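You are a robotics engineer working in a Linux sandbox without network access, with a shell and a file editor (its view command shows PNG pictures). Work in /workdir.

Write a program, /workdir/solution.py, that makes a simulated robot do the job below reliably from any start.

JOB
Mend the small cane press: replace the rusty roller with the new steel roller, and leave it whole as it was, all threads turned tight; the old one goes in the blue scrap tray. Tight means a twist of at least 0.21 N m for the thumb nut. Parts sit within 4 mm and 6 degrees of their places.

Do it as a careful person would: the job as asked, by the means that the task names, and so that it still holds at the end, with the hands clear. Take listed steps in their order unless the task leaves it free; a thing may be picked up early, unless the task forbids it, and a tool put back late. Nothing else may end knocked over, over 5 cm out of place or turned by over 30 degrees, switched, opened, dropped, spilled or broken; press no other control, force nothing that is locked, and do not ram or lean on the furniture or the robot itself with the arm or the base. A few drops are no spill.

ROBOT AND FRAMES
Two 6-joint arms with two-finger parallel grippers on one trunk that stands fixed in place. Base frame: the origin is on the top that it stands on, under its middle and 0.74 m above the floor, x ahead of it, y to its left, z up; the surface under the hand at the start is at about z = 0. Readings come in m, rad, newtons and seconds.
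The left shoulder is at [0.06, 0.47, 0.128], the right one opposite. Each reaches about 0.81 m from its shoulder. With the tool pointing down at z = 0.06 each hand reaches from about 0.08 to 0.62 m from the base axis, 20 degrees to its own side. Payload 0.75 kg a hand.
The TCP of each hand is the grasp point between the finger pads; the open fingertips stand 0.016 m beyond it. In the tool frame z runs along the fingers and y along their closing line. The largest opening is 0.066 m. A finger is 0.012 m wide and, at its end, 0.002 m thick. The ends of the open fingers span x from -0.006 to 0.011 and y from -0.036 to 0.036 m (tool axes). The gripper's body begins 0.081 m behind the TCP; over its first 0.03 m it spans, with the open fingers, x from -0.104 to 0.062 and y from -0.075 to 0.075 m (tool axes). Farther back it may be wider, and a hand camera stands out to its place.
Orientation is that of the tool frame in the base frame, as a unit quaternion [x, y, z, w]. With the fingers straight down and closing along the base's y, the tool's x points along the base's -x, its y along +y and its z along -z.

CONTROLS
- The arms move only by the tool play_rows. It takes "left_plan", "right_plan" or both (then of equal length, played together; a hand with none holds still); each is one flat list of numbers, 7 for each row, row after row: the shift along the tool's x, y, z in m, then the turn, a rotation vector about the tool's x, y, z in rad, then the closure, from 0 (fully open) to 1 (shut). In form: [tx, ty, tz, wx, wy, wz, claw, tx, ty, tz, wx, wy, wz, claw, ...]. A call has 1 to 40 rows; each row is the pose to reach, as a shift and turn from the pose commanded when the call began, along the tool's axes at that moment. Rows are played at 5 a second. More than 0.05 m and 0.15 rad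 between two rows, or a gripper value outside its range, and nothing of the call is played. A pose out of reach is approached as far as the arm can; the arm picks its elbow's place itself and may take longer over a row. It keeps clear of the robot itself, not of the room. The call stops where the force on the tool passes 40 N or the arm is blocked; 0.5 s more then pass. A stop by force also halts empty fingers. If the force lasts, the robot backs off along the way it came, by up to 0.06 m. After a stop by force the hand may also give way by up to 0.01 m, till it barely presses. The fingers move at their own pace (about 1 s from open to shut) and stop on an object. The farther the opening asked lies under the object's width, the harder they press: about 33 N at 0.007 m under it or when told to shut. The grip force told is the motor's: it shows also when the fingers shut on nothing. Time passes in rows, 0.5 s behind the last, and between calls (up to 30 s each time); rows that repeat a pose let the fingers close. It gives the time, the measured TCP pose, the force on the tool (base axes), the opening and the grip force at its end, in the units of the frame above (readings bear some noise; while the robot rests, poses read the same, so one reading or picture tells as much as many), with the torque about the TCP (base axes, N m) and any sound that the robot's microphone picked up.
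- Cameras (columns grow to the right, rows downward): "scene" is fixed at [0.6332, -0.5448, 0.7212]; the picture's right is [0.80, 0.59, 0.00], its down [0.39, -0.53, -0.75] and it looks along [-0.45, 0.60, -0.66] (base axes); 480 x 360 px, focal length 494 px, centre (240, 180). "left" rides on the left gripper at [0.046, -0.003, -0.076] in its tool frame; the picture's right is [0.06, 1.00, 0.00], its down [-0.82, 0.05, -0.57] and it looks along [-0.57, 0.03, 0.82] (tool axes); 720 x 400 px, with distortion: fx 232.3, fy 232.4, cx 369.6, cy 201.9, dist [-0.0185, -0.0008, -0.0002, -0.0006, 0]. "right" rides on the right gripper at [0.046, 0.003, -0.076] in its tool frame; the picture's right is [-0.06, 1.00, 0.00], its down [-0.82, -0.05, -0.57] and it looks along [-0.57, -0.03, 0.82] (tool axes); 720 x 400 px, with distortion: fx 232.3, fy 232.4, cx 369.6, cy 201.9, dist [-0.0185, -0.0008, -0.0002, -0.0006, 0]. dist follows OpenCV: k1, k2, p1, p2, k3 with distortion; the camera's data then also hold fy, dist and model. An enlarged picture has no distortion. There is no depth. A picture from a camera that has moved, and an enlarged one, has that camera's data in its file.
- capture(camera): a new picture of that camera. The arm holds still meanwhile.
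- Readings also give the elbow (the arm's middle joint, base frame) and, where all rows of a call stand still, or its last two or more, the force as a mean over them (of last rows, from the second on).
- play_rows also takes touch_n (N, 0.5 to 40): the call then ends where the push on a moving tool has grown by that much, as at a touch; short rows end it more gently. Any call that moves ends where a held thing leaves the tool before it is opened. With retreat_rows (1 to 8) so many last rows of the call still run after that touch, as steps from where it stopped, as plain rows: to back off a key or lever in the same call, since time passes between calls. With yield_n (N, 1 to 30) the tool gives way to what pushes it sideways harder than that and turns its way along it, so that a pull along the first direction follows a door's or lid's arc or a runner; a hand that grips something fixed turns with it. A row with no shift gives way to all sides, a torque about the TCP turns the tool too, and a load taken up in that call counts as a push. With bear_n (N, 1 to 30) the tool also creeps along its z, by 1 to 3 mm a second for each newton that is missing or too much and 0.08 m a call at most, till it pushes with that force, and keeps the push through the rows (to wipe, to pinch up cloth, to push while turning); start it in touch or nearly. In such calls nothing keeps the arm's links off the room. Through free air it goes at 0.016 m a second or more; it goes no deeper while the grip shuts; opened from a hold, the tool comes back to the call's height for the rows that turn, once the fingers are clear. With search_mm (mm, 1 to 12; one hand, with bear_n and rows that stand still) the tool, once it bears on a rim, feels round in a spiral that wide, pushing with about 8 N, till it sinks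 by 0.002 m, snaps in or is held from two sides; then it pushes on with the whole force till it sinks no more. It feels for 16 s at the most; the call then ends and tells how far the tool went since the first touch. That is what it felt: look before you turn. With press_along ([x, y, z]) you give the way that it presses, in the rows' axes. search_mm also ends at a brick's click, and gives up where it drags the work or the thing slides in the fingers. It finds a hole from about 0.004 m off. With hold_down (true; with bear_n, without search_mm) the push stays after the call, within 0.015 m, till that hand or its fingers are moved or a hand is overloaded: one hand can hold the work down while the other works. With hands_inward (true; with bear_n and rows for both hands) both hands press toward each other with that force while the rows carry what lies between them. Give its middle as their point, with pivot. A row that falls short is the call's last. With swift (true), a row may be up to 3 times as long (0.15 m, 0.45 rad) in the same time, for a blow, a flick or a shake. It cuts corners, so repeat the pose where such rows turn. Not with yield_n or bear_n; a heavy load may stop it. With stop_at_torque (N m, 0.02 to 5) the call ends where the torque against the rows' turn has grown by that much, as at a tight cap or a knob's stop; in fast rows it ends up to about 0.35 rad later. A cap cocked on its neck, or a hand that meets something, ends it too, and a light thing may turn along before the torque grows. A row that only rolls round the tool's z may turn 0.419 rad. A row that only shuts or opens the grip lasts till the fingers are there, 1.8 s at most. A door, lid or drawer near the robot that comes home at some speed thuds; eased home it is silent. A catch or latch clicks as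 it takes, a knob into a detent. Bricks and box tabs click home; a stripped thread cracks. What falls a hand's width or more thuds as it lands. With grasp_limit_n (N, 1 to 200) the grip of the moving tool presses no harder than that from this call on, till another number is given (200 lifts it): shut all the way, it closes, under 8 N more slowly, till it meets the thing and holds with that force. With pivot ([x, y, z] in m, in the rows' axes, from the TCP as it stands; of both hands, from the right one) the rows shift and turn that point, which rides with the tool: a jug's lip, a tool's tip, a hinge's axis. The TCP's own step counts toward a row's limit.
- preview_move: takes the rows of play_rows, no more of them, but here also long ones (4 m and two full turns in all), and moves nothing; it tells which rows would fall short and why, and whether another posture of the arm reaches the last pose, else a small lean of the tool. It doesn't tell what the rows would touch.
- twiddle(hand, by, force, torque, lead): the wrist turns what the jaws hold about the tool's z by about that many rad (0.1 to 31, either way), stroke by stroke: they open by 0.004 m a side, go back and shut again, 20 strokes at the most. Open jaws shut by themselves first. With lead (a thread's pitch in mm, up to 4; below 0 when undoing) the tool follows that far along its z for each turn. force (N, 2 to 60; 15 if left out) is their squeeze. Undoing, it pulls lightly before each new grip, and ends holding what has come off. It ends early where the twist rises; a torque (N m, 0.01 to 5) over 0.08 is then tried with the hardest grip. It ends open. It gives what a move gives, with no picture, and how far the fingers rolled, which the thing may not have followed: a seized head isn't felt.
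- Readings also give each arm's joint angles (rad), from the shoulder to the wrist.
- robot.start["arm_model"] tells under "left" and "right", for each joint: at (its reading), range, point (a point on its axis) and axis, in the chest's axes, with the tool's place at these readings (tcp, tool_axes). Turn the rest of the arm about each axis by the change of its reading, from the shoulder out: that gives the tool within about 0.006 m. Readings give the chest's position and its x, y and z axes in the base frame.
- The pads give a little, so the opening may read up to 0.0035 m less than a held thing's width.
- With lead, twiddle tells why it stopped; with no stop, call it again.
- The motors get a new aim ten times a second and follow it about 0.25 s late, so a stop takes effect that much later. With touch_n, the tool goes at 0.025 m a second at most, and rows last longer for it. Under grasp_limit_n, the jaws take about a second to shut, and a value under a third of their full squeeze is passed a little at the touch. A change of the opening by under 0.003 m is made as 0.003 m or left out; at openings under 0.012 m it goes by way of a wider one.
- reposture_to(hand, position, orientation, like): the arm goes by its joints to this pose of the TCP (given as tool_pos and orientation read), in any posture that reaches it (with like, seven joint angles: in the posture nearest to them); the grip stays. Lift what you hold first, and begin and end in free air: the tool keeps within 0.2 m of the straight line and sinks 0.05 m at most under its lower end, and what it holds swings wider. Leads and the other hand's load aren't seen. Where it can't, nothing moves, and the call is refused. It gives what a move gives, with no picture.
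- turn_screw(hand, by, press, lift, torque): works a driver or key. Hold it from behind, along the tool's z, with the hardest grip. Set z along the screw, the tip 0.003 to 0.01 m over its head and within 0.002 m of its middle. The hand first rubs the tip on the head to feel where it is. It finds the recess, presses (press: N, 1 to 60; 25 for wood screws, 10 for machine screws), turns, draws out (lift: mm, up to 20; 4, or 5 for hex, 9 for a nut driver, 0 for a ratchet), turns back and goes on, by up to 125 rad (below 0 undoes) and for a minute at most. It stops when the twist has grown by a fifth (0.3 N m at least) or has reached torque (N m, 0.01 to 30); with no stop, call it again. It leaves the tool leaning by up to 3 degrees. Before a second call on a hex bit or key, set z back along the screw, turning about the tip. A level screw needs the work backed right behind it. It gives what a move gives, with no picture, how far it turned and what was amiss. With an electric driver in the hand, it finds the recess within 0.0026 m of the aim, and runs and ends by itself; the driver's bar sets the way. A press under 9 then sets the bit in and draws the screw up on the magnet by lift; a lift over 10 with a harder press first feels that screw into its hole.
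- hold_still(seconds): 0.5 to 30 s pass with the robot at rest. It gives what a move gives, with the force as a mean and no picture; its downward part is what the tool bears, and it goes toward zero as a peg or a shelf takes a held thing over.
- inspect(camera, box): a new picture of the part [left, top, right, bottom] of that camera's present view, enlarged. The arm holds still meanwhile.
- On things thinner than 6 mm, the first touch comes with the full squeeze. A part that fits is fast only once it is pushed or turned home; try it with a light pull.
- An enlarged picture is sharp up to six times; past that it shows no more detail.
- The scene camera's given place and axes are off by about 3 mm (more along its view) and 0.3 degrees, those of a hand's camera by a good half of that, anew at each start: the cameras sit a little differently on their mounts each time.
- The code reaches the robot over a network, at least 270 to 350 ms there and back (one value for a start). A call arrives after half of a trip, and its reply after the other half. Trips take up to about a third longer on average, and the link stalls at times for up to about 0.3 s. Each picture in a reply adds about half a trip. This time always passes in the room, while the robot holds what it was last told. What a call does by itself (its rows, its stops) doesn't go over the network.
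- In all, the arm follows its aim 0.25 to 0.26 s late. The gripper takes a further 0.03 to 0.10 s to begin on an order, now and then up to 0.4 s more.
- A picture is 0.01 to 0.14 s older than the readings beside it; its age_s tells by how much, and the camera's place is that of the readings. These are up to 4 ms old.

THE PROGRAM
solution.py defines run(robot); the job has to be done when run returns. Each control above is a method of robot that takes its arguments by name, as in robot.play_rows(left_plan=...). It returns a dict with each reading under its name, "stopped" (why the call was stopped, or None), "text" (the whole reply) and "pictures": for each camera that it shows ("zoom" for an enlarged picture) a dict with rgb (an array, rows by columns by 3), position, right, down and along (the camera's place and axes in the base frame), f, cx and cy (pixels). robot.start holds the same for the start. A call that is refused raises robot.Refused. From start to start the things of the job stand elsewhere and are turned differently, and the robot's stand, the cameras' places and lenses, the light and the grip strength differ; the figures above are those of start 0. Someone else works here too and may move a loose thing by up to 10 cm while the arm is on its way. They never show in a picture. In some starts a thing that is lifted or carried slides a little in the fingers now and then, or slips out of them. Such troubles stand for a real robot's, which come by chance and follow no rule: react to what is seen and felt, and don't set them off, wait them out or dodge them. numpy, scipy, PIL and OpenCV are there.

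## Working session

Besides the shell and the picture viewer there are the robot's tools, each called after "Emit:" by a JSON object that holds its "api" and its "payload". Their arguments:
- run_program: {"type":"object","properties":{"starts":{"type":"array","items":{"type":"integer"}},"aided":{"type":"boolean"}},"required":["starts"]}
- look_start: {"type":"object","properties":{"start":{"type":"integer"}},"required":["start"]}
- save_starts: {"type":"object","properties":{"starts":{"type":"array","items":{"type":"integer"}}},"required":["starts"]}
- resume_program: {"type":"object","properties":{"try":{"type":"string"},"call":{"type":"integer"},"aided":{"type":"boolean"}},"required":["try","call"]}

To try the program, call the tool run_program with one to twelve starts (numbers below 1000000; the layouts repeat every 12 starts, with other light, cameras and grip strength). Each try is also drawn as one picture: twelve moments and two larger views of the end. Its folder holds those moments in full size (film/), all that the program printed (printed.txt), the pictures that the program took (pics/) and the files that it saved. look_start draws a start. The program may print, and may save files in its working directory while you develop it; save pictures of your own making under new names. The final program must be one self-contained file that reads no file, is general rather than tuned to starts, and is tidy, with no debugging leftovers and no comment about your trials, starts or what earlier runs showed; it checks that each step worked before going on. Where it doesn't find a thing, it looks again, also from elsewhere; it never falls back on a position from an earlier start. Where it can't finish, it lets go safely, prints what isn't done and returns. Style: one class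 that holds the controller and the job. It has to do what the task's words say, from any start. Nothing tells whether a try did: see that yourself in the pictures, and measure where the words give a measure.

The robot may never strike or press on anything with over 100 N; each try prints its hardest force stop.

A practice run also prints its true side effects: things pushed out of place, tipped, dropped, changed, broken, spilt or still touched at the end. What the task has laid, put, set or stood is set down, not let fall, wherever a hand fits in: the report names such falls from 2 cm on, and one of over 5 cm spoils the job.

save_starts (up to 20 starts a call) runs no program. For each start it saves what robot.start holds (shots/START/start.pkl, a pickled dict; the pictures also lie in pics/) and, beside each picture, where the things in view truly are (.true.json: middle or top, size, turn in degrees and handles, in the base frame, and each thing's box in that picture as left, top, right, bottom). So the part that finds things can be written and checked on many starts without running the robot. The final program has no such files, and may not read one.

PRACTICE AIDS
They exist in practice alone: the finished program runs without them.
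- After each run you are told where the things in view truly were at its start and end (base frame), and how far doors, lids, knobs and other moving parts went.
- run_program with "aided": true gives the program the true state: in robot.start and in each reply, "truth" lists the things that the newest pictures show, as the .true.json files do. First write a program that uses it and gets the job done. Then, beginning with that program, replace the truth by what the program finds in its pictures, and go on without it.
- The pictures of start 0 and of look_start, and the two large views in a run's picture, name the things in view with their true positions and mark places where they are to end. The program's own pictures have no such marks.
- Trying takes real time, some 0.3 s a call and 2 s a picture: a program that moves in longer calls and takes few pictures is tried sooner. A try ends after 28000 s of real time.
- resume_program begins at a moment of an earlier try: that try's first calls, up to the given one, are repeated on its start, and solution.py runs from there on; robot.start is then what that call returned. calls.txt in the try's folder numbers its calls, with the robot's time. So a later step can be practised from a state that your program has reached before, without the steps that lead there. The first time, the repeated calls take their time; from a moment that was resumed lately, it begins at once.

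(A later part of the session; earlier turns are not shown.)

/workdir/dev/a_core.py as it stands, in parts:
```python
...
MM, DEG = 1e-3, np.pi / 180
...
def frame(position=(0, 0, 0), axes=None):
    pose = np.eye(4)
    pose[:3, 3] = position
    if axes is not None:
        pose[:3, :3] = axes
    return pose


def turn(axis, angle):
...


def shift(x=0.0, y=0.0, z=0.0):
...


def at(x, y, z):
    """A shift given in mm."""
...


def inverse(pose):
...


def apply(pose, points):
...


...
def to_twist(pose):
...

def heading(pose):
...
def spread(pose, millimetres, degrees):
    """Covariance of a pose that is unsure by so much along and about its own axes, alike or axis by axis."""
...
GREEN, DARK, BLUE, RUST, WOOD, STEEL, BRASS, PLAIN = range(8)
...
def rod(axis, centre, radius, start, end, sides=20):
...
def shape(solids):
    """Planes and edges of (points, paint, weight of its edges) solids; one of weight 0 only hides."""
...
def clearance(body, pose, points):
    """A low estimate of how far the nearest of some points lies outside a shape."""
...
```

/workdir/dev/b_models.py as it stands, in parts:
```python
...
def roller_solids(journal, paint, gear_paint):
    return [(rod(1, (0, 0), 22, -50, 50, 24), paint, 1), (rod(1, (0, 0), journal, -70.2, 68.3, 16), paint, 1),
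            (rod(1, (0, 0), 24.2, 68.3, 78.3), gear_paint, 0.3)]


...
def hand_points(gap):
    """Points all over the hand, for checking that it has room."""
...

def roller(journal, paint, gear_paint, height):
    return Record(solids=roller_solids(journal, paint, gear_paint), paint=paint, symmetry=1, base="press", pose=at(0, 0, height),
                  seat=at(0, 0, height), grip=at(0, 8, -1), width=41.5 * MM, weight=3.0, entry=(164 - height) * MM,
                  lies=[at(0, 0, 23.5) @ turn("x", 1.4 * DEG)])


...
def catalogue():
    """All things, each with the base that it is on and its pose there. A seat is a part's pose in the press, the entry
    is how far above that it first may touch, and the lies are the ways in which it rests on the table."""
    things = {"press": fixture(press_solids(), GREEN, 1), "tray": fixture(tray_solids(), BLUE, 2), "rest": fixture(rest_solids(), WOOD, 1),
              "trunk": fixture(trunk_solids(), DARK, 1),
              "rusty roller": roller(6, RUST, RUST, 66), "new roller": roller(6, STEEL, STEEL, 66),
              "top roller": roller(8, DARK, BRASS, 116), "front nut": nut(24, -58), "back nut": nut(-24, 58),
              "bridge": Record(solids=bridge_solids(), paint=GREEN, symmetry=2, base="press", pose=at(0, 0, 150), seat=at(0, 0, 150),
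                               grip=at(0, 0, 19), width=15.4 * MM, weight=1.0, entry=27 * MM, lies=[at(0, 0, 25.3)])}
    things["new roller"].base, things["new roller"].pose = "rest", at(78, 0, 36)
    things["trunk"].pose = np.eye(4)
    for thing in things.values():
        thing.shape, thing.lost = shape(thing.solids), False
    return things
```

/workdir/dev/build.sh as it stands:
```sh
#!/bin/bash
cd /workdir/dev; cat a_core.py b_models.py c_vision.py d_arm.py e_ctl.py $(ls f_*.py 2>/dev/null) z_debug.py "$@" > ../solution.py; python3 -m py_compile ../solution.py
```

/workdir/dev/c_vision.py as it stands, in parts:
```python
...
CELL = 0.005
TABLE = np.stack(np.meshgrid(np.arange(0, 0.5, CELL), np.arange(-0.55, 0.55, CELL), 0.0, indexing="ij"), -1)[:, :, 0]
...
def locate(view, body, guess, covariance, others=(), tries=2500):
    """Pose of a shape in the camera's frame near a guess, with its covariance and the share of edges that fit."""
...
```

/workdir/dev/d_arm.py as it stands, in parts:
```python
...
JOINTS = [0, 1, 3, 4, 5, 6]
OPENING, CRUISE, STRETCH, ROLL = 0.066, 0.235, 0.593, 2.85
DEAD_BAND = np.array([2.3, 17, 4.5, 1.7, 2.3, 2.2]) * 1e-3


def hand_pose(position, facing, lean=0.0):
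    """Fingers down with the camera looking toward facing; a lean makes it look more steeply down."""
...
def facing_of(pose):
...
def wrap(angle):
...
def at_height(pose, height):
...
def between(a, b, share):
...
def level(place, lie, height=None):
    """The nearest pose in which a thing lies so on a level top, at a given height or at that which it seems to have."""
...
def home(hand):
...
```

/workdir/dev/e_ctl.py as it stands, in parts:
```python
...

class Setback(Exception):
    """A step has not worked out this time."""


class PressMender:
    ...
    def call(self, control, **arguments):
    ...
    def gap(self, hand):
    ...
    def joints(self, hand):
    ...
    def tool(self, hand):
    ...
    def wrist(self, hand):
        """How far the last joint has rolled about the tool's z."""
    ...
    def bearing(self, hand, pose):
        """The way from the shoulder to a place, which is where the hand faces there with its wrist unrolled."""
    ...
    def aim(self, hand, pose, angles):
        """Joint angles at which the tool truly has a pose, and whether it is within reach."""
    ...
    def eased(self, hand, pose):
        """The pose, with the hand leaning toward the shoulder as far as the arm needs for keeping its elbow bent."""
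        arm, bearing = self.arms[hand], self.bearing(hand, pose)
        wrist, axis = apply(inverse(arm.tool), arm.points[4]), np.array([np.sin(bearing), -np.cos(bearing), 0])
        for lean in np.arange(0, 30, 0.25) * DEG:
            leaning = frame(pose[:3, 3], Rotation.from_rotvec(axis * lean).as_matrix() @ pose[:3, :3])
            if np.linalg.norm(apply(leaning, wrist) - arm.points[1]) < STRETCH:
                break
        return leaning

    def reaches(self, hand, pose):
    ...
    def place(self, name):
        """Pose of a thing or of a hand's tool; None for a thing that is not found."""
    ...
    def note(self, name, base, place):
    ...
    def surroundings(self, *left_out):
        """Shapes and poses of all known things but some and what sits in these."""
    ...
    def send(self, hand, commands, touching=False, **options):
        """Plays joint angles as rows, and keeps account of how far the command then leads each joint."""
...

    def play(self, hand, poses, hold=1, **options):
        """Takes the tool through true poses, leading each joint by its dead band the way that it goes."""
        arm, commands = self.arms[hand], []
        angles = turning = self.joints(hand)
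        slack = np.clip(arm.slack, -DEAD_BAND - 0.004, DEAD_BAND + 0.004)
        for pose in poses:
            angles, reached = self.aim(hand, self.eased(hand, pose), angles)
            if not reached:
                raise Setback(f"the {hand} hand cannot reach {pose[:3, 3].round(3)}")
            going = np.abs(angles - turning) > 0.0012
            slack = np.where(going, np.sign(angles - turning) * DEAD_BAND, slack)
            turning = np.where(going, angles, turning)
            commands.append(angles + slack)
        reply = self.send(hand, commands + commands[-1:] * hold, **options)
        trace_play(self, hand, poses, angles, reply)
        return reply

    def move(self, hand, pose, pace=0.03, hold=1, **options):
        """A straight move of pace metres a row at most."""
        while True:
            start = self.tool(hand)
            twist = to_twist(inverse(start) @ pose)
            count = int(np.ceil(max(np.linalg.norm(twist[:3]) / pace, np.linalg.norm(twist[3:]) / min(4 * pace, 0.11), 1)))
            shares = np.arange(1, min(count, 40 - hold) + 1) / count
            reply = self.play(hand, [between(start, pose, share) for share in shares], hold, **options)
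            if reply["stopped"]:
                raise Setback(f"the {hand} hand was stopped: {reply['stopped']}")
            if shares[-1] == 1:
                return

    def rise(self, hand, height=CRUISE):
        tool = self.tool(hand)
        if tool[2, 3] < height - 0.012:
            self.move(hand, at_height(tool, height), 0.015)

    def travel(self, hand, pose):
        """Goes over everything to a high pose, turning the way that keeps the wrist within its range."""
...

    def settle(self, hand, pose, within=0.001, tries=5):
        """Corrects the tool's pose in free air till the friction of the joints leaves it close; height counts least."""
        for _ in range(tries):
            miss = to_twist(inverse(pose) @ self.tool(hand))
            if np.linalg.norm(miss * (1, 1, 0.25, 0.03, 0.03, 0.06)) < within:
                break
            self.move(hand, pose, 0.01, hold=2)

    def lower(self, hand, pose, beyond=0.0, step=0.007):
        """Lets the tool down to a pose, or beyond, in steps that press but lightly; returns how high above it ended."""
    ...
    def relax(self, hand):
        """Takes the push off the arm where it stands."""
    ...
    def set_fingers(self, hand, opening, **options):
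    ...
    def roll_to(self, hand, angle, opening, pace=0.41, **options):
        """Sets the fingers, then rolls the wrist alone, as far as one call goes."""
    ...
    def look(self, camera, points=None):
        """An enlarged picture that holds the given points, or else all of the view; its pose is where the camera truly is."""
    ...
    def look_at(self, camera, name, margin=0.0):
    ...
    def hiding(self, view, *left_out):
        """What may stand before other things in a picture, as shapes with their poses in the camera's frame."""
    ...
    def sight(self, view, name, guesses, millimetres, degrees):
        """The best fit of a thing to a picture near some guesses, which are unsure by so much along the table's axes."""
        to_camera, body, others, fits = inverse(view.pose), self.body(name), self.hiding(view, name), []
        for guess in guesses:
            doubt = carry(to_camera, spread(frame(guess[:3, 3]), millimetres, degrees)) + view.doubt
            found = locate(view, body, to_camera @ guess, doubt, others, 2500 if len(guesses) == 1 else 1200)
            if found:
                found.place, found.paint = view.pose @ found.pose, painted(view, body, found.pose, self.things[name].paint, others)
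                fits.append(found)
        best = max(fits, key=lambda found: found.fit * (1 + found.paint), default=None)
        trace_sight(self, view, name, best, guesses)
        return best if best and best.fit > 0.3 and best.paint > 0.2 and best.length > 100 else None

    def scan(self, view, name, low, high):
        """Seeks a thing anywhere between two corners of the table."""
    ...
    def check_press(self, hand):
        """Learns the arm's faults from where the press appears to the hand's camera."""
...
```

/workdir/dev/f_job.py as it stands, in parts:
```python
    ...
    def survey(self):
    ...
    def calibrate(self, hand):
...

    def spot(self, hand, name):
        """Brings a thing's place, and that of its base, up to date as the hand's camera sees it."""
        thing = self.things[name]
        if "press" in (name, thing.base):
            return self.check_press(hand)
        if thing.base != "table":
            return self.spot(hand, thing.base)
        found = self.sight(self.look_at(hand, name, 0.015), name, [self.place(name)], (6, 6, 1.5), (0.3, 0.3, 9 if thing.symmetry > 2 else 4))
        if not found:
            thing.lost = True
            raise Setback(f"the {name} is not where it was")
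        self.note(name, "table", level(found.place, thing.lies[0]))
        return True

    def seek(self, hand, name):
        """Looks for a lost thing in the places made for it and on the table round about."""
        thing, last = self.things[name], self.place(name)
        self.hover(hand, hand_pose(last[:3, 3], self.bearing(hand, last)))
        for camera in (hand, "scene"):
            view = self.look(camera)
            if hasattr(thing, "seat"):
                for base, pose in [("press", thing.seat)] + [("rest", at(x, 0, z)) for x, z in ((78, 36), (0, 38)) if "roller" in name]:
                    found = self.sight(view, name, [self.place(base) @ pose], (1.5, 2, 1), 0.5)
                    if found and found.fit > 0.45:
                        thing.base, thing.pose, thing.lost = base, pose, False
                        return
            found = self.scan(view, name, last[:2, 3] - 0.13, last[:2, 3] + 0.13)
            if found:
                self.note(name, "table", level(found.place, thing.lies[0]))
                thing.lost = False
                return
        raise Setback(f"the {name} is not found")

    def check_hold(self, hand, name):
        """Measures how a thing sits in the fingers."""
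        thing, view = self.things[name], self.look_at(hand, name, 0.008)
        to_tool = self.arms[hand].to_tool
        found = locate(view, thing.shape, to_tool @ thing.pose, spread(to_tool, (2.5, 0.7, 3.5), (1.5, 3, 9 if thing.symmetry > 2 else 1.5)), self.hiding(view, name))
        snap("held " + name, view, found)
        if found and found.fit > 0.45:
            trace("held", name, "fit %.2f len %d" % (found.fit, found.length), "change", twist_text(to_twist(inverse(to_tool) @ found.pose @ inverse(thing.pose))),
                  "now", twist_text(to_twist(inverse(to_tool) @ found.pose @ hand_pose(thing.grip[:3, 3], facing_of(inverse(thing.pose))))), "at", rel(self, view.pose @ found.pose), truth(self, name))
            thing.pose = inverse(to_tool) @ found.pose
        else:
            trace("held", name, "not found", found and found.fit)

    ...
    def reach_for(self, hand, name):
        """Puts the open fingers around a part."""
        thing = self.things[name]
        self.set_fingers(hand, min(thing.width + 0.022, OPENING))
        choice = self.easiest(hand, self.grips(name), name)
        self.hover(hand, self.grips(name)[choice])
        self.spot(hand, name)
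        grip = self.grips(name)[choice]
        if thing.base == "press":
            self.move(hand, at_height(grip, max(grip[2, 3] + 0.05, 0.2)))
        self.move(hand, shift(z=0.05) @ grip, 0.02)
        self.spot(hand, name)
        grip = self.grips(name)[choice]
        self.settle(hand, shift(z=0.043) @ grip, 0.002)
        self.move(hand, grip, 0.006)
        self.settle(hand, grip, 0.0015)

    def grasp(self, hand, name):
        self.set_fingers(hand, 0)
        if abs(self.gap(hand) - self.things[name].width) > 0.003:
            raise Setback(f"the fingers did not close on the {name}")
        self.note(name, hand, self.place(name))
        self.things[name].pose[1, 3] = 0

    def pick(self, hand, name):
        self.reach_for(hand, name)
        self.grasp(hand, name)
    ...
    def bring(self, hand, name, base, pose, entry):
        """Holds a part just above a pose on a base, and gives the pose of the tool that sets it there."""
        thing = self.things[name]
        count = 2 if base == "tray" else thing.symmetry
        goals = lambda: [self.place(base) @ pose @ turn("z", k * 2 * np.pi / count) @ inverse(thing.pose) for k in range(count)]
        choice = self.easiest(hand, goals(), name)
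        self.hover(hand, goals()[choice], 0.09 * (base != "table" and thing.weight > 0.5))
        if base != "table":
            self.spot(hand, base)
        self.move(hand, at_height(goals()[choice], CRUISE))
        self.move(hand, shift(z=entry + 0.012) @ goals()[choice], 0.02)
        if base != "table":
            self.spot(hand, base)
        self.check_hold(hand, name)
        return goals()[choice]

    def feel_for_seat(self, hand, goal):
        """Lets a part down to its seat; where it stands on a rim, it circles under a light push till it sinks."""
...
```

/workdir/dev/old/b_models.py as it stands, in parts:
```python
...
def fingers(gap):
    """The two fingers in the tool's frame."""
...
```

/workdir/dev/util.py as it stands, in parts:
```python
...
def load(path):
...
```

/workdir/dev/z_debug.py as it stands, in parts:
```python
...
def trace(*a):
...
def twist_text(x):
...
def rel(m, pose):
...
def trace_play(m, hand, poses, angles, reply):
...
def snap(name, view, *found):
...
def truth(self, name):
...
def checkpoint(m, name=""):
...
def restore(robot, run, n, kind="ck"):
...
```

```bash
cd /workdir/dev
python3 - <<'E'
s=open('b_models.py').read()
s=s.replace("    return [(rod(1, (0, 0), 22, -50, 50, 24), paint, 1), (rod(1, (0, 0), journal, -70.2, 68.3, 16), paint, 1),",
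"    barrel = np.vstack([rod(1, (0, 0), 22.35, -48, 48, 24), rod(1, (0, 0), 20.4, -50, 50, 24)])\n    return [(barrel, paint, 1), (rod(1, (0, 0), journal, -70.2, 68.3, 16), paint, 1),")
s=s.replace("grip=at(0, 8, -1), width=41.5 * MM","grip=at(0, 1, 1), width=41.8 * MM")
open('b_models.py','w').write(s)
s=open('d_arm.py').read()
s=s.replace("OPENING, CRUISE, STRETCH, ROLL = 0.066, 0.235, 0.593, 2.85","OPENING, CRUISE, ROLL = 0.066, 0.235, 2.85")
s=s.replace("DEAD_BAND = np.array([2.3, 17, 4.5, 1.7, 2.3, 2.2]) * 1e-3","DEAD_BAND = np.array([2.3, 17, 4.5, 1.7, 2.3, 2.2]) * 1e-3\nJOINT_STEP = np.array([0.08, 0.045, 0.07, 0.1, 0.08, 0.14])")
open('d_arm.py','w').write(s)
s=open('e_ctl.py').read()
s=s.replace('''        for lean in np.arange(0, 30, 0.25) * DEG:''','''        stretch = np.interp(pose[2, 3], (0.19, CRUISE), (0.593, 0.58))
        for lean in np.arange(0, 30, 0.25) * DEG:''').replace("< STRETCH:","< stretch:")
old=s[s.index("    def play(self"):s.index("    def rise(self")]
new='''    def play(self, hand, poses, hold=1, **options):
        """Takes the tool through true poses, no joint too fast and each led by its dead band the way that it goes."""
        arm, commands = self.arms[hand], []
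        angles = turning = self.joints(hand)
        slack = np.clip(arm.slack, -DEAD_BAND - 0.004, DEAD_BAND + 0.004)
        for pose in poses:
            before, (angles, reached) = angles, self.aim(hand, self.eased(hand, pose), angles)
            if not reached:
                raise Setback(f"the {hand} hand cannot reach {pose[:3, 3].round(3)}")
            going = np.abs(angles - turning) > 0.0012
            slack = np.where(going, np.sign(angles - turning) * DEAD_BAND, slack)
            turning = np.where(going, angles, turning)
            commands += list(np.linspace(before, angles, int(np.abs((angles - before) / JOINT_STEP).max()) + 2)[1:] + slack)
        commands = np.array(commands + commands[-1:] * hold)
        for part in np.array_split(commands, (len(commands) + 39) // 40):
            reply = self.send(hand, part, **options)
            if reply["stopped"]:
                trace_play(self, hand, poses, angles, reply)
                raise Setback(f"the {hand} hand {reply['stopped']}")
        trace_play(self, hand, poses, angles, reply)

    def move(self, hand, pose, pace=0.025, **options):
        """A straight move of pace metres a row at most."""
        start = self.tool(hand)
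        twist = to_twist(inverse(start) @ pose)
        count = int(np.ceil(max(np.linalg.norm(twist[:3]) / pace, np.linalg.norm(twist[3:]) / min(4.4 * pace, 0.11), 1)))
        self.play(hand, [between(start, pose, (k + 1) / count) for k in range(count)], **options)

'''
s=s.replace(old,new)
s=s.replace('''    def settle(self, hand, pose, within=0.001, tries=5):
        """Corrects the tool's pose in free air till the friction of the joints leaves it close; height counts least."""
        for _ in range(tries):
            miss = to_twist(inverse(pose) @ self.tool(hand))
            if np.linalg.norm(miss * (1, 1, 0.25, 0.03, 0.03, 0.06)) < within:''','''    def settle(self, hand, pose, within=0.001, height=0.004):
        """Corrects the tool's pose in free air till the friction of the joints leaves it close."""
        for _ in range(6):
            miss = to_twist(inverse(pose) @ self.tool(hand))
            if np.linalg.norm(miss * (1, 1, 0, 0.03, 0.03, 0.06)) < within and abs(miss[2]) < height:''')
open('e_ctl.py','w').write(s)
s=open('f_job.py').read()
s=s.replace("spread(to_tool, (2.5, 0.7, 3.5), (1.5, 3, 9 if thing.symmetry > 2 else 1.5))","spread(to_tool, (3, 0.3, 3.5), (1, 3, 9) if thing.symmetry > 2 else (0.4, 2.5, 0.5))")
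s=s.replace("self.settle(hand, grip, 0.0015)","self.settle(hand, grip, 0.0015, 0.002)")
s=s.replace('''        self.note(name, hand, self.place(name))
        self.things[name].pose[1, 3] = 0
''','''        self.note(name, hand, self.place(name))
        pose = self.things[name].pose
        squared = turn("z", np.round(heading(pose) / (30 * DEG)) * 30 * DEG) @ turn("x", np.pi)
        self.things[name].pose = frame(pose[:3, 3] * (1, 0, 1)) @ squared
''')
s=s.replace('''        if base != "table":
            self.spot(hand, base)
        self.check_hold(hand, name)
        return''','''        if base != "table" and thing.weight < 0.5:
            self.spot(hand, base)
        self.check_hold(hand, name)
        return''')
open('f_job.py','w').write(s)
E
cat > x_nut.py <<'E'


def run(robot):
    m = restore(robot, "014_start8", 400)
    hand, name = "right", "front nut"
    t = m.things[name]
    m.pick(hand, name)
    goal = m.bring(hand, name, "press", t.seat @ at(0, 0, 7.5), 0.011)
    m.settle(hand, shift(z=0.016) @ goal, 0.0008)
    trace("above", truth(m, name), rel(m, m.place(name)))
    h = m.feel_for_seat(hand, goal)
    m.look_at("scene", name); trace("ended", h / MM, truth(m, name), rel(m, m.place(name)))
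    grip = m.place("press") @ t.seat @ t.grip @ at(0, 0, 7.5)
    for k in range(12):
        r = m.roll_to(hand, ROLL, 0, pace=0.41 if k < 6 else 0.15, stop_at_torque=0.12)
        m.look_at("scene", name); trace("stroke", k, truth(m, name))
        if r["stopped"]: break
        m.roll_to(hand, -ROLL, 0.046)
        grip = shift(z=-0.001) @ grip
        m.settle(hand, hand_pose(grip[:3, 3], facing_of(m.tool(hand))), 0.0018, 0.002)
    checkpoint(m, "snug")
    m.roll_to(hand, -1.0, 0.046)
    m.set_fingers(hand, 0)
    for k in range(14):
        r = m.call("play_rows", right_plan=[0, 0, 0, 0, 0, 0.04, 1] * 3)
        m.arms[hand].seen = None
        trace("step", k, "wrist %.3f" % m.wrist(hand), r["right_wrist_torque"], "gap %.1f" % (m.gap(hand) / MM))
    m.look_at("scene", name); trace(truth(m, name))
E
./build.sh x_nut.py; tail -1 ../runs/014_start8/trace.txt
```

```text
[400] checkpoint bridge on press t=736 cpu 50
```

Emit:
{"api": "resume_program", "payload": {"try": "014_start8", "call": 400, "aided": true}}

```text
start 8: the program ran to its end; ended at 886 s after 71 calls; force stops 0; side effects: mill nut0 is still touched; picture: runs/015_start8/film.png
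truly, at the start (base frame, m): new steel roller middle [0.276, -0.288, 0.036], turned 89.0 degrees; dark top roller middle [0.17, -0.047, 0.116], turned 90.0 degrees; press bridge middle [0.17, -0.05, 0.15], turned 90.0 degrees; thumb nut middle [0.194, -0.108, 0.162], turned 90.0 degrees; thumb nut middle [0.146, 0.008, 0.162], turned 90.0 degrees; rusty roller middle [0.17, -0.047, 0.066], turned 90.0 degrees; blue scrap tray inside top [0.119, 0.22, 0.004], turned 72.0 degrees; roller rest middle [0.198, -0.293, 0.021], turned 89.0 degrees; blue scrap tray middle [0.119, 0.22, 0.018], turned 72.0 degrees
truly, at the end (base frame, m): new steel roller middle [0.17, -0.047, 0.066], turned 90.0 degrees; dark top roller middle [0.17, -0.045, 0.116], turned 90.0 degrees; press bridge middle [0.171, -0.049, 0.15], turned 90.0 degrees; thumb nut middle [0.194, -0.108, 0.162], turned 47.0 degrees; thumb nut middle [0.278, 0.077, 0.012], turned 61.0 degrees; rusty roller middle [0.121, 0.214, 0.027], turned 71.0 degrees; blue scrap tray inside top [0.119, 0.22, 0.004], turned 72.0 degrees; roller rest middle [0.197, -0.29, 0.021], turned 89.0 degrees; blue scrap tray middle [0.119, 0.22, 0.018], turned 72.0 degrees; leaflet middle [-0.185, 0.0, 0.133], turned 94.0 degrees
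```

```bash
cd /workdir; awk '/held front/{f=1} f' runs/015_start8/trace.txt | sed 's/ q \[.*\] F/ F/' | cut -c1-170
```

```text
[412] held front nut fit 0.68 len 691 change [0.  0.  0.8] [-0.   1.9 -0.2] now [-1.6  0.  -1.3] [-0.   1.9 -0.2] at [ 114.3 -125.8  138.5] [([0.284, -0.176, 0.15], 60.0,
[413] play right 5 to [ 114.2 -126.5  235. ] miss [-0.4 -0.7 -1.1] [-0.1  0.1  0. ] F [-1.3, -0.6, -7.5] gap 29.9
[414] play right 5 to [  3.9 -93.9 235. ] miss [-0.6  0.8 -1.5] [ 0.4 -0.5  0. ] F [4.7, 9.9, 3.7] gap 29.9
[415] press right fit 0.65 len 1148 surprise at tool [1.  0.1 0.8] [ 0.  -0.1 -0. ]
[416] play right 2 to [ 23.7 -59.1 235. ] miss [ 0.9 -0.6  4.5] [0.3 0.9 0. ] F [-4.1, -9.7, -5.0] gap 29.9
[417] play right 2 to [ 23.7 -59.1 202.1] miss [-1.9 -0.4 -3.5] [-0.1 -0.6 -0.1] F [3.9, 11.2, 4.1] gap 29.9
[418] press right fit 0.77 len 1044 surprise at tool [1.  0.2 0.1] [ 0.  -0.3 -0. ]
[419] held front nut fit 0.69 len 688 change [-0.   0.  -0.1] [0.  0.4 0. ] now [-1.6  0.  -1.4] [-0.   2.3  0. ] at [ 25.2 -56.7 184. ] [([0.195, -0.106, 0.196], 60.0, 3
[420] play right 2 to [ 23.7 -59.2 195. ] miss [-0.  -0.4 -0. ] [-0.1 -0.2 -0.2] F [4.2, 10.4, 3.4] gap 29.9
[420] above [([0.195, -0.107, 0.186], 60.0, 3), ([0.278, 0.077, 0.012], 61.0, 0)] [ 24.8 -57.9 173.5]
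[421] play right 2 to [ 23.7 -59.2 188.1] miss [ 0.3 -0.4  0.1] [-0.   0.1 -0.2] F [-1.4, 0.6, 5.8] gap 29.9
[422] play right 2 to [ 23.7 -59.2 181. ] miss [ 0.7 -0.   0.2] [-0.2  0.  -0.1] F [0.4, 1.8, 4.2] gap 29.9
[423] play right 2 to [ 23.7 -59.2 174. ] miss [ 0.7 -0.2 -4.8] [-0.2 -0.1 -0.2] F [-0.3, 2.1, 18.1] gap 29.9
[424] play right 2 to [ 23.7 -59.2 174. ] miss [ 0.7 -0.2 -4.7] [-0.2 -0.2 -0.2] F [0.4, 2.3, 18.4] gap 29.9
[425] ended -0.2863380988711306 [([0.194, -0.108, 0.169], 60.0, 0), ([0.278, 0.077, 0.012], 61.0, 0)] [ 24.2 -58.6 157.2]
[426] roll right 0.16 -> 2.84 gap 29.9 32.9 at [ 22.9 -57.9 177.2] [0.1, 2.1, 8.7] [-0.23, -0.06, 0.02]
[427] stroke 0 [([0.194, -0.108, 0.169], -94.0, 0), ([0.278, 0.077, 0.012], 61.0, 0)]
[428] roll right 2.84 -> -2.82 gap 46.1 0.0 at [ 23.6 -59.6 171.3] [-0.9, -1.6, 0.7] [0.0, 0.07, -0.01]
[429] play right 1 to [ 24.5 -57.8 179.5] miss [-1.2  2.5  2.5] [-0.2 -0.3 -0.6] F [-3.7, -9.7, -5.1] gap 46.1
[430] play right 1 to [ 24.5 -57.8 179.5] miss [ 0.5  0.5 -0.4] [-0.1  0.1 -0.2] F [-3.1, -9.9, -4.3] gap 46.1
[431] roll right -2.83 -> 2.83 gap 29.5 33.0 at [ 23.5 -56.8 179.6] [-1.8, -5.2, 0.1] [-0.09, 0.16, 0.05]
[432] stroke 1 [([0.194, -0.108, 0.168], -57.0, 0), ([0.278, 0.077, 0.012], 61.0, 0)]
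[433] roll right 2.83 -> -2.81 gap 46.4 0.0 at [ 24.3 -56.  179.9] [-1.8, -6.4, -3.5] [0.12, -0.01, -0.02]
[434] play right 1 to [ 24.5 -57.8 178.5] miss [ 1.7 -0.4 -3. ] [ 0.   0.4 -0.7] F [4.4, 11.0, 2.9] gap 46.4
[435] play right 1 to [ 24.5 -57.8 178.5] miss [ 1.  -0.9 -3.4] [ 0.2  0.5 -0.7] F [3.0, 7.8, 0.7] gap 46.4
[436] play right 1 to [ 24.5 -57.8 178.5] miss [ 1.5 -1.  -0.4] [ 0.3  0.4 -0.5] F [-0.2, 0.9, 3.1] gap 46.4
[437] play right 1 to [ 24.5 -57.8 178.5] miss [ 0.6 -0.8  0.4] [ 0.1  0.1 -0.5] F [-0.4, 0.2, 1.8] gap 46.4
[438] roll right -2.82 -> 2.83 gap 29.2 32.7 at [ 23.5 -57.2 176.7] [0.5, 4.3, 4.6] [-0.02, 0.17, 0.08]
[439] stroke 2 [([0.194, -0.108, 0.167], -21.0, 0), ([0.278, 0.077, 0.012], 61.0, 0)]
[440] roll right 2.83 -> -2.82 gap 46.1 0.0 at [ 25.1 -59.  176.5] [-2.0, -5.7, -2.3] [0.27, -0.02, -0.03]
[441] roll right -2.82 -> 2.82 gap 29.2 32.9 at [ 23.3 -58.3 175.9] [0.6, 1.7, 2.6] [-0.09, 0.3, 0.06]
[442] stroke 3 [([0.194, -0.108, 0.166], 14.0, 0), ([0.278, 0.077, 0.012], 61.0, 0)]
[443] roll right 2.82 -> -2.82 gap 46.1 0.0 at [ 25.6 -59.  175.6] [0.7, 0.4, 0.9] [-0.2, 0.15, 0.03]
[444] roll right -2.82 -> 2.82 gap 29.5 33.2 at [ 23.2 -58.5 174.7] [-1.8, -1.5, 0.4] [0.18, 0.17, 0.04]
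[445] stroke 4 [([0.194, -0.108, 0.164], 51.0, 0), ([0.278, 0.077, 0.012], 61.0, 0)]
[446] roll right 2.82 -> -2.82 gap 45.7 0.0 at [ 25.2 -58.2 174.6] [0.6, 1.9, 2.0] [-0.24, 0.02, 0.02]
[447] roll right -2.82 -> 2.82 gap 29.9 32.6 at [ 23.3 -58.2 174.2] [-1.1, -0.7, 0.2] [0.06, 0.3, 0.07]
[448] stroke 5 [([0.194, -0.108, 0.163], 87.0, 0), ([0.278, 0.077, 0.012], 61.0, 0)]
[449] roll right 2.82 -> -2.83 gap 45.7 0.2 at [ 25.3 -58.5 174.1] [-1.0, -0.2, 0.3] [-0.14, 0.0, 0.0]
[450] roll right -2.83 -> 2.83 gap 29.2 33.2 at [ 23.7 -57.6 173.5] [-2.5, -3.1, 0.1] [0.35, 0.07, 0.04]
[451] stroke 6 [([0.194, -0.108, 0.162], 127.0, 0), ([0.278, 0.077, 0.012], 61.0, 0)]
[452] roll right 2.83 -> -2.82 gap 46.1 0.0 at [ 25.  -58.4 173.7] [-0.8, 0.2, -0.7] [0.04, -0.04, 0.0]
[453]    * play_rows t=861 ['stopped in row 11 (right hand): the torque grew by the amount asked; the commanded pose is now the measured one'] stopped in row 11 (right ha
[453] roll right -2.82 -> -1.64 gap 29.2 32.9 at [ 24.4 -57.7 173.7] [-1.0, 0.0, 0.8] [-0.1, -0.16, -0.31]
[454] stroke 7 [([0.194, -0.108, 0.162], 58.0, 0), ([0.278, 0.077, 0.012], 61.0, 0)]
[454] checkpoint snug t=861 cpu 6
[455] roll right -1.64 -> -1.03 gap 46.1 0.0 at [ 24.7 -57.8 173.7] [0.0, 0.4, 0.5] [-0.01, -0.07, 0.01]
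[457] step 0 wrist -1.011 [0.06, -0.28, 0.39] gap 29.2
[458] step 1 wrist -0.972 [-0.04, -0.03, 0.47] gap 29.2
[459] step 2 wrist -0.938 [-0.22, 0.25, 0.54] gap 29.2
[460] step 3 wrist -0.906 [-0.06, -0.04, 0.56] gap 29.2
[461] step 4 wrist -0.867 [0.39, -0.28, 0.53] gap 29.5
[462] step 5 wrist -0.820 [0.12, 0.07, 0.56] gap 29.5
[463] step 6 wrist -0.780 [0.2, 0.08, 0.54] gap 29.5
[464] step 7 wrist -0.738 [0.23, 0.03, 0.53] gap 29.5
[465] step 8 wrist -0.680 [0.2, -0.02, 0.26] gap 29.5
[466] step 9 wrist -0.645 [0.16, -0.19, 0.37] gap 29.2
[467] step 10 wrist -0.606 [-0.14, -0.16, 0.36] gap 29.2
[468] step 11 wrist -0.575 [-0.34, 0.0, 0.45] gap 29.2
[469] step 12 wrist -0.539 [-0.13, 0.1, 0.54] gap 28.8
[470] step 13 wrist -0.504 [0.02, 0.01, 0.53] gap 28.8
[471] [([0.194, -0.108, 0.162], 47.0, 0), ([0.278, 0.077, 0.012], 61.0, 0)]
```

```bash
cd /workdir/dev
python3 - <<'E'
s=open('f_job.py').read()
head=s[:s.index("    def spot(self")]
body='''    def spot(self, hand, name):
        """Brings the place of a thing, and of the base that it is on, up to date as the hand's camera sees them."""
        thing = self.things[name]
        if "press" in (name, thing.base):
            return self.check_press(hand)
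        if thing.base != "table":
            self.spot(hand, thing.base)
        doubt = (6, 6, 1.5) if thing.base == "table" else (2, 3, 0.7)
        found = self.sight(self.look_at(hand, name, 0.015), name, [self.place(name)], doubt, (0.3, 0.3, 9 if thing.symmetry > 2 else 3))
        if not found:
            thing.lost = True
            raise Setback(f"the {name} is not where it was")
        if thing.base == "table":
            self.note(name, "table", level(found.place, thing.lies[0]))
        else:
            self.note(name, thing.base, level(found.place, np.eye(4)))
        return True

    def seek(self, hand, name):
        """Looks for a lost thing in the places made for it and on the table round about."""
        thing, last = self.things[name], self.place(name)
        self.hover(hand, hand_pose(last[:3, 3], self.bearing(hand, last)))
        for camera in (hand, "scene"):
            view = self.look(camera)
            if hasattr(thing, "seat"):
                for base, pose in [("press", thing.seat)] + [("rest", thing.notch)] * ("roller" in name):
                    found = self.sight(view, name, [self.place(base) @ pose], (1.5, 2, 1), 0.5)
                    if found and found.fit > 0.45:
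                        thing.base, thing.pose, thing.lost = base, pose, False
                        return
            found = self.scan(view, name, last[:2, 3] - 0.13, last[:2, 3] + 0.13)
            if found:
                self.note(name, "table", level(found.place, thing.lies[0]))
                thing.lost = False
                return
        raise Setback(f"the {name} is not found")

    def check_hold(self, hand, name):
        """Measures how a part sits in the fingers."""
        thing, view = self.things[name], self.look_at(hand, name, 0.008)
        to_tool, others = self.arms[hand].to_tool, self.hiding(view, name)
        doubt = spread(to_tool, (3, 0.3, 3.5), (1, 3, 9) if thing.symmetry > 2 else (0.4, 2.5, 0.5))
        fits = []
        for tilts in ((0,), (-8, 8, -16, 16, -24, 24)):
            fits += [locate(view, thing.shape, to_tool @ turn("y", tilt * DEG) @ thing.pose, doubt, others) for tilt in tilts]
            found = max(filter(None, fits), key=lambda fit: fit.fit, default=None)
            if found and found.fit > 0.65:
                break
        snap("held " + name, view, found)
        if not found or found.fit < 0.4:
            raise Setback(f"the {name} is not seen in the fingers")
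        trace("held", name, "fit %.2f len %d" % (found.fit, found.length), "change", twist_text(to_twist(inverse(to_tool) @ found.pose @ inverse(thing.pose))),
              "now", twist_text(to_twist(inverse(to_tool) @ found.pose @ hand_pose(thing.grip[:3, 3], facing_of(inverse(thing.pose))))), "at", rel(self, view.pose @ found.pose), truth(self, name))
        thing.pose = inverse(to_tool) @ found.pose

    def tilt(self, name):
        """By how much a held part is tipped about the closing line of the fingers."""
        upward = self.things[name].pose[:3, 2]
        return np.arctan2(upward[0], -upward[2])

    # ------------------------------------------------------------ handling

    def room(self, pose, opening, *left_out):
        """How near the hand comes to other things on its way down to a pose."""
        points = apply(pose, hand_points(opening))
        points = np.vstack([points + (0, 0, height) for height in (0, 0.03, 0.06)])
        return min(clearance(body, place, points) for body, place in self.surroundings(*left_out))

    def ease(self, hand, pose, name, base):
        """How well a pose of the tool suits: it should be within reach, have room and roll the wrist little."""
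        room = self.room(pose, self.things[name].width + 0.02, name) if base == "table" else 0
        return 300 * min(room, 0.01) - abs(wrap(self.bearing(hand, pose) - facing_of(pose))) - 100 * (not self.reaches(hand, pose))

    def grips(self, name, place=None):
        thing, place = self.things[name], self.place(name) if place is None else place
        count = max(thing.symmetry, 2)
        places = [place @ turn("z", k * 2 * np.pi / count) for k in range(count)]
        return [hand_pose((place @ thing.grip)[:3, 3], heading(place) + np.pi / 2) for place in places]

    def hover(self, hand, pose, aside=0.0):
        """Goes high above a pose and a little behind it, where the camera sees it well; aside, it sees past a load."""
        above = at_height(hand_pose(pose[:3, 3], facing_of(pose)), CRUISE)
        middle = self.place("press")[0, 3] + 0.01
        self.travel(hand, min((above @ shift(0.04, side * aside) for side in (1, -1)), key=lambda pose: abs(pose[0, 3] - middle)))

    def free_place(self, hand, name, wished):
        """The bare place nearest to a wished one where a part and the hand that sets it there have room."""
        thing, spots = self.things[name], TABLE[::2, ::2].reshape(-1, 3)
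        taken = self.surroundings(name) + [(self.things[other].shape, place) for other, place in self.parking.items() if other != name]
        for spot in spots[np.argsort(np.linalg.norm(spots - wished[:3, 3], axis=1))]:
            for yaw in (0, np.pi / 2):
                place = frame(spot) @ turn("z", heading(wished) + yaw) @ thing.lies[0]
                points = apply(place, thing.shape.corners)
                cells = np.clip(np.round((points - TABLE[0, 0])[:, :2] / CELL).astype(int), 0, np.array(self.bare.shape) - 1)
                if self.bare[tuple(cells.T)].min() < 0.018 or self.bare[tuple(cells.mean(0).astype(int))] < 0.045:
                    continue
                if min(clearance(body, pose, points) for body, pose in taken) > 0.018 and any(
                        self.reaches(hand, shift(z=0.06) @ grip) and self.room(grip, thing.width + 0.02, name) > 0.01
                        for grip in self.grips(name, place)):
                    return place
        raise Setback(f"there is no room on the table for the {name}")

    def reach_for(self, hand, name):
        """Puts the open fingers around a part."""
        thing = self.things[name]
        self.set_fingers(hand, min(thing.width + 0.022, OPENING))
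        merits = np.array([self.ease(hand, grip, name, thing.base) for grip in self.grips(name)])
        if thing.symmetry == 1:
            merits += [2 * self.ease(hand, grip, name, "press") for grip in self.grips(name, self.place("press") @ thing.seat)]
        grip = lambda: self.grips(name)[merits.argmax()]
        self.hover(hand, grip())
        self.spot(hand, name)
        if thing.base == "press":
            self.move(hand, at_height(grip(), max(grip()[2, 3] + 0.05, 0.2)))
        self.move(hand, shift(z=0.05) @ grip(), 0.02)
        self.spot(hand, name)
        self.settle(hand, shift(z=0.043) @ grip(), 0.002)
        self.move(hand, grip(), 0.006)
        self.settle(hand, grip(), 0.0015, 0.002)

    def note_hold(self, hand, name):
        """The fingers have squared the part and put it midway between them."""
        self.note(name, hand, self.place(name))
        pose = self.things[name].pose
        self.things[name].pose = frame(pose[:3, 3] * (1, 0, 1)) @ turn("z", np.round(heading(pose) / (30 * DEG)) * 30 * DEG) @ turn("x", np.pi)

    def pick(self, hand, name):
        self.reach_for(hand, name)
        self.set_fingers(hand, 0)
        if abs(self.gap(hand) - self.things[name].width) > 0.003:
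            self.things[name].lost = True
            raise Setback(f"the fingers did not close on the {name}")
        self.note_hold(hand, name)
        tool = self.tool(hand)
        self.move(hand, shift(z=0.03) @ tool, 0.006)
        self.move(hand, at_height(tool, min(0.21, tool[2, 3] + 0.14)), 0.01)
        self.check_hold(hand, name)

    def bring(self, hand, name, base, poses, entry):
        """Holds a part just above the easiest of some poses on a base; gives that and the pose of the tool for it."""
        thing = self.things[name]
        goal = lambda pose: self.place(base) @ pose @ inverse(thing.pose)
        pose, small = max(poses, key=lambda pose: self.ease(hand, goal(pose), name, base)), thing.weight < 0.5
        self.hover(hand, goal(pose), 0 if base == "table" or small else 0.09)
        if base != "table":
            self.spot(hand, base)
        self.move(hand, at_height(goal(pose), CRUISE))
        self.move(hand, shift(z=entry + 0.016) @ goal(pose), 0.015)
        if base != "table" and small:
            self.spot(hand, base)
        self.check_hold(hand, name)
        self.settle(hand, shift(z=entry + 0.005) @ goal(pose), {"press": 0.0008, "rest": 0.0015}.get(base, 0.003))
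        trace("above", truth(self, name), rel(self, self.place(name)))
        return pose, goal(pose)

    def fit_on_studs(self, hand, goal):
        """Lets a part down; where it stands on a stud's end, it circles under a light push till it sinks."""
        height = self.lower(hand, goal, 0.004)
        for radius in (0.0015, 0.003, 0.0045):
            if height < 0.003:
                break
            pressing = shift(z=height - 0.003) @ goal
            circle = [shift(radius * np.cos(a), radius * np.sin(a)) @ pressing for a in np.arange(12) * 40 * DEG]
            self.play(hand, circle + [pressing], touching=True)
            height = self.lower(hand, goal, 0.004)
            trace("circled", radius, height)
        return height

    def fit_in_slots(self, hand, name, goal):
        """Lets a roller down between the cheeks; one that catches on a cheek tips in the fingers and would wedge."""
        thing, before = self.things[name], self.tilt(name)
        self.lower(hand, shift(z=thing.entry - 0.011) @ goal)
        self.check_hold(hand, name)
        if abs(self.tilt(name) - before) > 3 * DEG:
            raise Setback(f"the {name} has caught on a cheek")
        return self.lower(hand, goal, 0.004)

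    def set_down(self, hand, name, base, poses, entry):
        thing = self.things[name]
        pose, goal = self.bring(hand, name, base, poses, entry)
        if base != "press":
            height = self.lower(hand, goal, 0.004)
        else:
            height = self.fit_in_slots(hand, name, goal) if "roller" in name else self.fit_on_studs(hand, goal)
        self.look_at("scene", name); trace("ended", height / MM, truth(self, name), rel(self, self.place(name)))
        if height > 0.004:
            raise Setback(f"the {name} does not go down to its place")
        self.relax(hand)
        self.note(name, base, self.place(base) @ pose if base == "press" else self.place(name))
        self.set_fingers(hand, min(thing.width + 0.018, OPENING))
        self.move(hand, at_height(self.tool(hand), min(0.21, self.tool(hand)[2, 3] + 0.14)), 0.012)
        self.spot(hand, name)
        if base == "press":
            self.sight(self.look_at(hand, name, 0.015), name, [self.place(name)], (2, 2, 3), 1.5)

    # ------------------------------------------------------------ the nuts

    def nut_grip(self, hand, name):
        return hand_pose((self.place(name) @ self.things[name].grip)[:3, 3], facing_of(self.tool(hand)))

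    def reach_for_nut(self, hand, name, wrist):
        """Puts the open fingers around a nut on its stud."""
        above = shift(z=0.04) @ self.nut_grip(hand, name)
        self.set_fingers(hand, NUT_OPENING)
        self.travel(hand, hand_pose(above[:3, 3], self.bearing(hand, above)))
        self.check_press(hand)
        self.roll_to(hand, wrist, NUT_OPENING)
        self.check_press(hand)
        self.settle(hand, shift(z=0.022) @ self.nut_grip(hand, name), 0.002)
        self.move(hand, self.nut_grip(hand, name), 0.008)

    def stroke(self, hand, name, way, **options):
        """Grips the nut anew and turns it as far as the wrist goes: down the thread for way 1, up for -1."""
        thing = self.things[name]
        self.roll_to(hand, -way * ROLL, NUT_OPENING)
        self.settle(hand, self.nut_grip(hand, name), 0.0018, 0.0025)
        return self.turn_nut(hand, name, way, **options)

    def turn_nut(self, hand, name, way, **options):
        thing, before = self.things[name], self.wrist(hand)
        reply = self.roll_to(hand, way * ROLL, 0, **options)
        if abs(self.gap(hand) - thing.width) > 0.004:
            thing.lost = True
            raise Setback(f"the fingers did not close on the {name}")
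        height = (thing.pose - thing.seat)[2, 3] - (self.wrist(hand) - before) / (2 * np.pi) * PITCH
        thing.pose = shift(z=np.clip(height, 0, THREAD)) @ thing.seat
        return reply

    def unscrew(self, hand, name):
        """Undoes a nut stroke by stroke, with a light pull after each, till it comes off."""
        self.reach_for_nut(hand, name, ROLL)
        for _ in range(12):
            self.stroke(hand, name, -1)
            before = self.tool(hand)
            self.move(hand, shift(z=0.007) @ before, touching=True)
            if (self.tool(hand) - before)[2, 3] > 0.0035:
                break
            self.move(hand, before, touching=True)
        else:
            raise Setback(f"the {name} does not come off")
        self.things[name].base, self.things[name].pose = hand, turn("x", np.pi) @ inverse(self.things[name].grip)
        self.move(hand, shift(z=0.035) @ self.tool(hand), 0.008)
        self.check_hold(hand, name)
        self.roll_to(hand, 0, 0)

    def put_on_stud(self, hand, name):
        thing = self.things[name]
        start = shift(z=THREAD) @ thing.seat
        _, goal = self.bring(hand, name, "press", [start @ turn("z", k * 30 * DEG) for k in range(12)], thing.entry - THREAD)
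        height = self.fit_on_studs(hand, goal)
        trace("ended", height / MM, truth(self, name), rel(self, self.place(name)))
        if abs(height) > 0.003:
            raise Setback(f"the {name} does not go on its stud")
        self.move(hand, shift(z=-0.002) @ self.tool(hand), touching=True)
        thing.base, thing.pose = "press", start

    def screw_down(self, hand, name):
        """Runs a nut down its stud till it bears, then tightens it in small steps while reading the twist."""
        feeling = dict(pace=0.15, stop_at_torque=0.12)
        reply = self.turn_nut(hand, name, 1, **feeling)
        for _ in range(12):
            if reply["stopped"]:
                break
            reply = self.stroke(hand, name, 1, **feeling)
        else:
            raise Setback(f"the {name} does not take its thread")
        trace("snug", (self.things[name].pose - self.things[name].seat)[2, 3] / MM, truth(self, name))
        self.roll_to(hand, 0, NUT_OPENING)
        self.settle(hand, self.nut_grip(hand, name), 0.0018, 0.0025)
        self.set_fingers(hand, 0)
        twist = 0
        for _ in range(40):
            step = np.clip((TIGHTEN_TO + 0.03 - twist) / 10, 0.008, 0.03)
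            twist = self.call("play_rows", **{hand + "_plan": [0, 0, 0, 0, 0, step, 1] * 3})[hand + "_wrist_torque"][2]
            trace("twist", step, twist, "%.3f" % self.wrist(hand))
            if twist > TIGHTEN_TO:
                break
        self.call("play_rows", **{hand + "_plan": [0, 0, 0, 0, 0, 0, 1 - NUT_OPENING / OPENING] * 2})
        self.set_fingers(hand, NUT_OPENING)
        self.things[name].pose = self.things[name].seat
        self.move(hand, shift(z=0.04) @ self.tool(hand), 0.01)
        self.check_press(hand)
        self.sight(self.look_at(hand, name, 0.015), name, [self.place(name)], (0.5, 0.5, 3), (0.5, 0.5, 9))
        if twist < TIGHTEN_TO:
            raise Setback(f"the {name} does not get tight")

    # ------------------------------------------------------------ the job

    def take(self, hand, name):
        if "nut" in name and self.things[name].base == "press":
            self.unscrew(hand, name)
        else:
            self.pick(hand, name)

    def put(self, hand, name, base):
        thing = self.things[name]
        alike = lambda pose: [pose @ turn("z", k * 2 * np.pi / thing.symmetry) for k in range(thing.symmetry)]
        if base == "table":
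            self.parking[name] = self.free_place(hand, name, self.parking.get(name, self.place(name)))
            self.set_down(hand, name, base, alike(self.parking[name]), 0)
        elif base == "rest":
            self.set_down(hand, name, base, [thing.notch], 0.014)
        elif base == "tray":
            self.set_down(hand, name, base, [turn("z", angle) @ at(0, -3, 4) @ thing.lies[0] for angle in (0, np.pi)], 0.035)
        elif "nut" in name:
            self.put_on_stud(hand, name)
            self.screw_down(hand, name)
        else:
            self.set_down(hand, name, base, alike(thing.seat), thing.entry)

    def recover(self, hand, name):
        """After a setback, raises the hand and finds again whatever is lost."""
        thing = self.things[name]
        if thing.base == hand and self.gap(hand) < thing.width - 0.006:
            self.note(name, "table", self.place(name))
            thing.lost = True
        if thing.base != hand:
            self.set_fingers(hand, min(max(self.gap(hand), thing.width) + 0.012, OPENING))
        self.move(hand, at_height(self.tool(hand), max(self.tool(hand)[2, 3], 0.21)), 0.008)
        if thing.base == hand:
            self.check_hold(hand, name)
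        for other, thing in self.things.items():
            if thing.lost:
                self.seek(hand, other)

    def transfer(self, hand, name, base):
        """Takes a part to its place on a base, beginning again where a step fails."""
        thing = self.things[name]
        for attempt in range(6):
            try:
                if attempt:
                    self.recover(hand, name)
                if thing.base == hand and base == "press" and abs(self.tilt(name)) > 4 * DEG and "roller" in name:
                    self.put(hand, name, "rest")
                if thing.base != hand:
                    self.take(hand, name)
                    checkpoint(self, name + " held")
                self.put(hand, name, base)
                return checkpoint(self, name + " on " + base)
            except Setback as setback:
                problem = setback
                trace("SETBACK", setback, truth(self, name)); checkpoint(self, "setback")
        raise problem

    def mend(self):
        self.survey()
        for hand, name, x, y in (("right", "bridge", 115, 0), ("right", "front nut", 105, -130), ("left", "back nut", 105, 130)):
            self.parking[name] = self.free_place(hand, name, self.place("press") @ at(x, y, 0)); trace(name, rel(self, self.parking[name]))
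        checkpoint(self, "survey")
        self.steps(0)

    def steps(self, first):
        for index, (hand, name, base) in list(enumerate(STEPS))[first:]:
            if index < 2:
                self.calibrate(hand)
            self.transfer(hand, name, base)
            if index + 1 == len(STEPS) or STEPS[index + 1][0] != hand:
                self.travel(hand, home(hand))
'''
open('f_job.py','w').write(head+body)
s=open('e_ctl.py').read()
s=s.replace('''class Setback(Exception):''','''STEPS = (("left", "back nut", "table"), ("right", "front nut", "table"), ("right", "bridge", "table"),
         ("right", "top roller", "rest"), ("left", "rusty roller", "tray"), ("right", "new roller", "press"),
         ("right", "top roller", "press"), ("right", "bridge", "press"), ("right", "front nut", "press"), ("left", "back nut", "press"))
NUT_OPENING, PITCH, THREAD, TIGHTEN_TO = 0.046, 1.25 * MM, 7.5 * MM, 0.34


class Setback(Exception):''')
s=s.replace("to_camera, body, others, fits = inverse(view.pose), self.body(name), self.hiding(view, name), []","to_camera, body, others, fits = inverse(view.pose), self.body(name), self.hiding(view, name, \"tray\"), []")
open('e_ctl.py','w').write(s)
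s=open('b_models.py').read()
s=s.replace("def roller(journal, paint, gear_paint, height):","def roller(journal, paint, gear_paint, height, notch):")
s=s.replace("lies=[at(0, 0, 23.5)","notch=at(notch, 0, 30 + journal), lies=[at(0, 0, 23.5)")
s=s.replace("RUST, RUST, 66)","RUST, RUST, 66, -78)").replace("STEEL, STEEL, 66)","STEEL, STEEL, 66, 78)").replace("DARK, BRASS, 116)","DARK, BRASS, 116, 0)")
s=s.replace('"rest", at(78, 0, 36)','"rest", things["new roller"].notch')
open('b_models.py','w').write(s)
E
cat > x_exp.py <<'E'


def run(robot):
    m = PressMender(robot)
    try:
        m.mend()
    except Setback as e:
        print("FAILED", e)
E
rm -f KEEP.off; ./build.sh x_exp.py; du -sh ../runs; df -h /workdir | tail -1; grep "^\[8\] \(bridge\|front\|back\)" ../runs/014_start6/trace.txt
```

```text
1.1G	../runs
/dev/vda        252G  2.5G   79G   4% /
[8] bridge [-150.  -147.8   25.3]
[8] front nut [130.  -47.8   0. ]
[8] back nut [110.  132.2   0. ]
```

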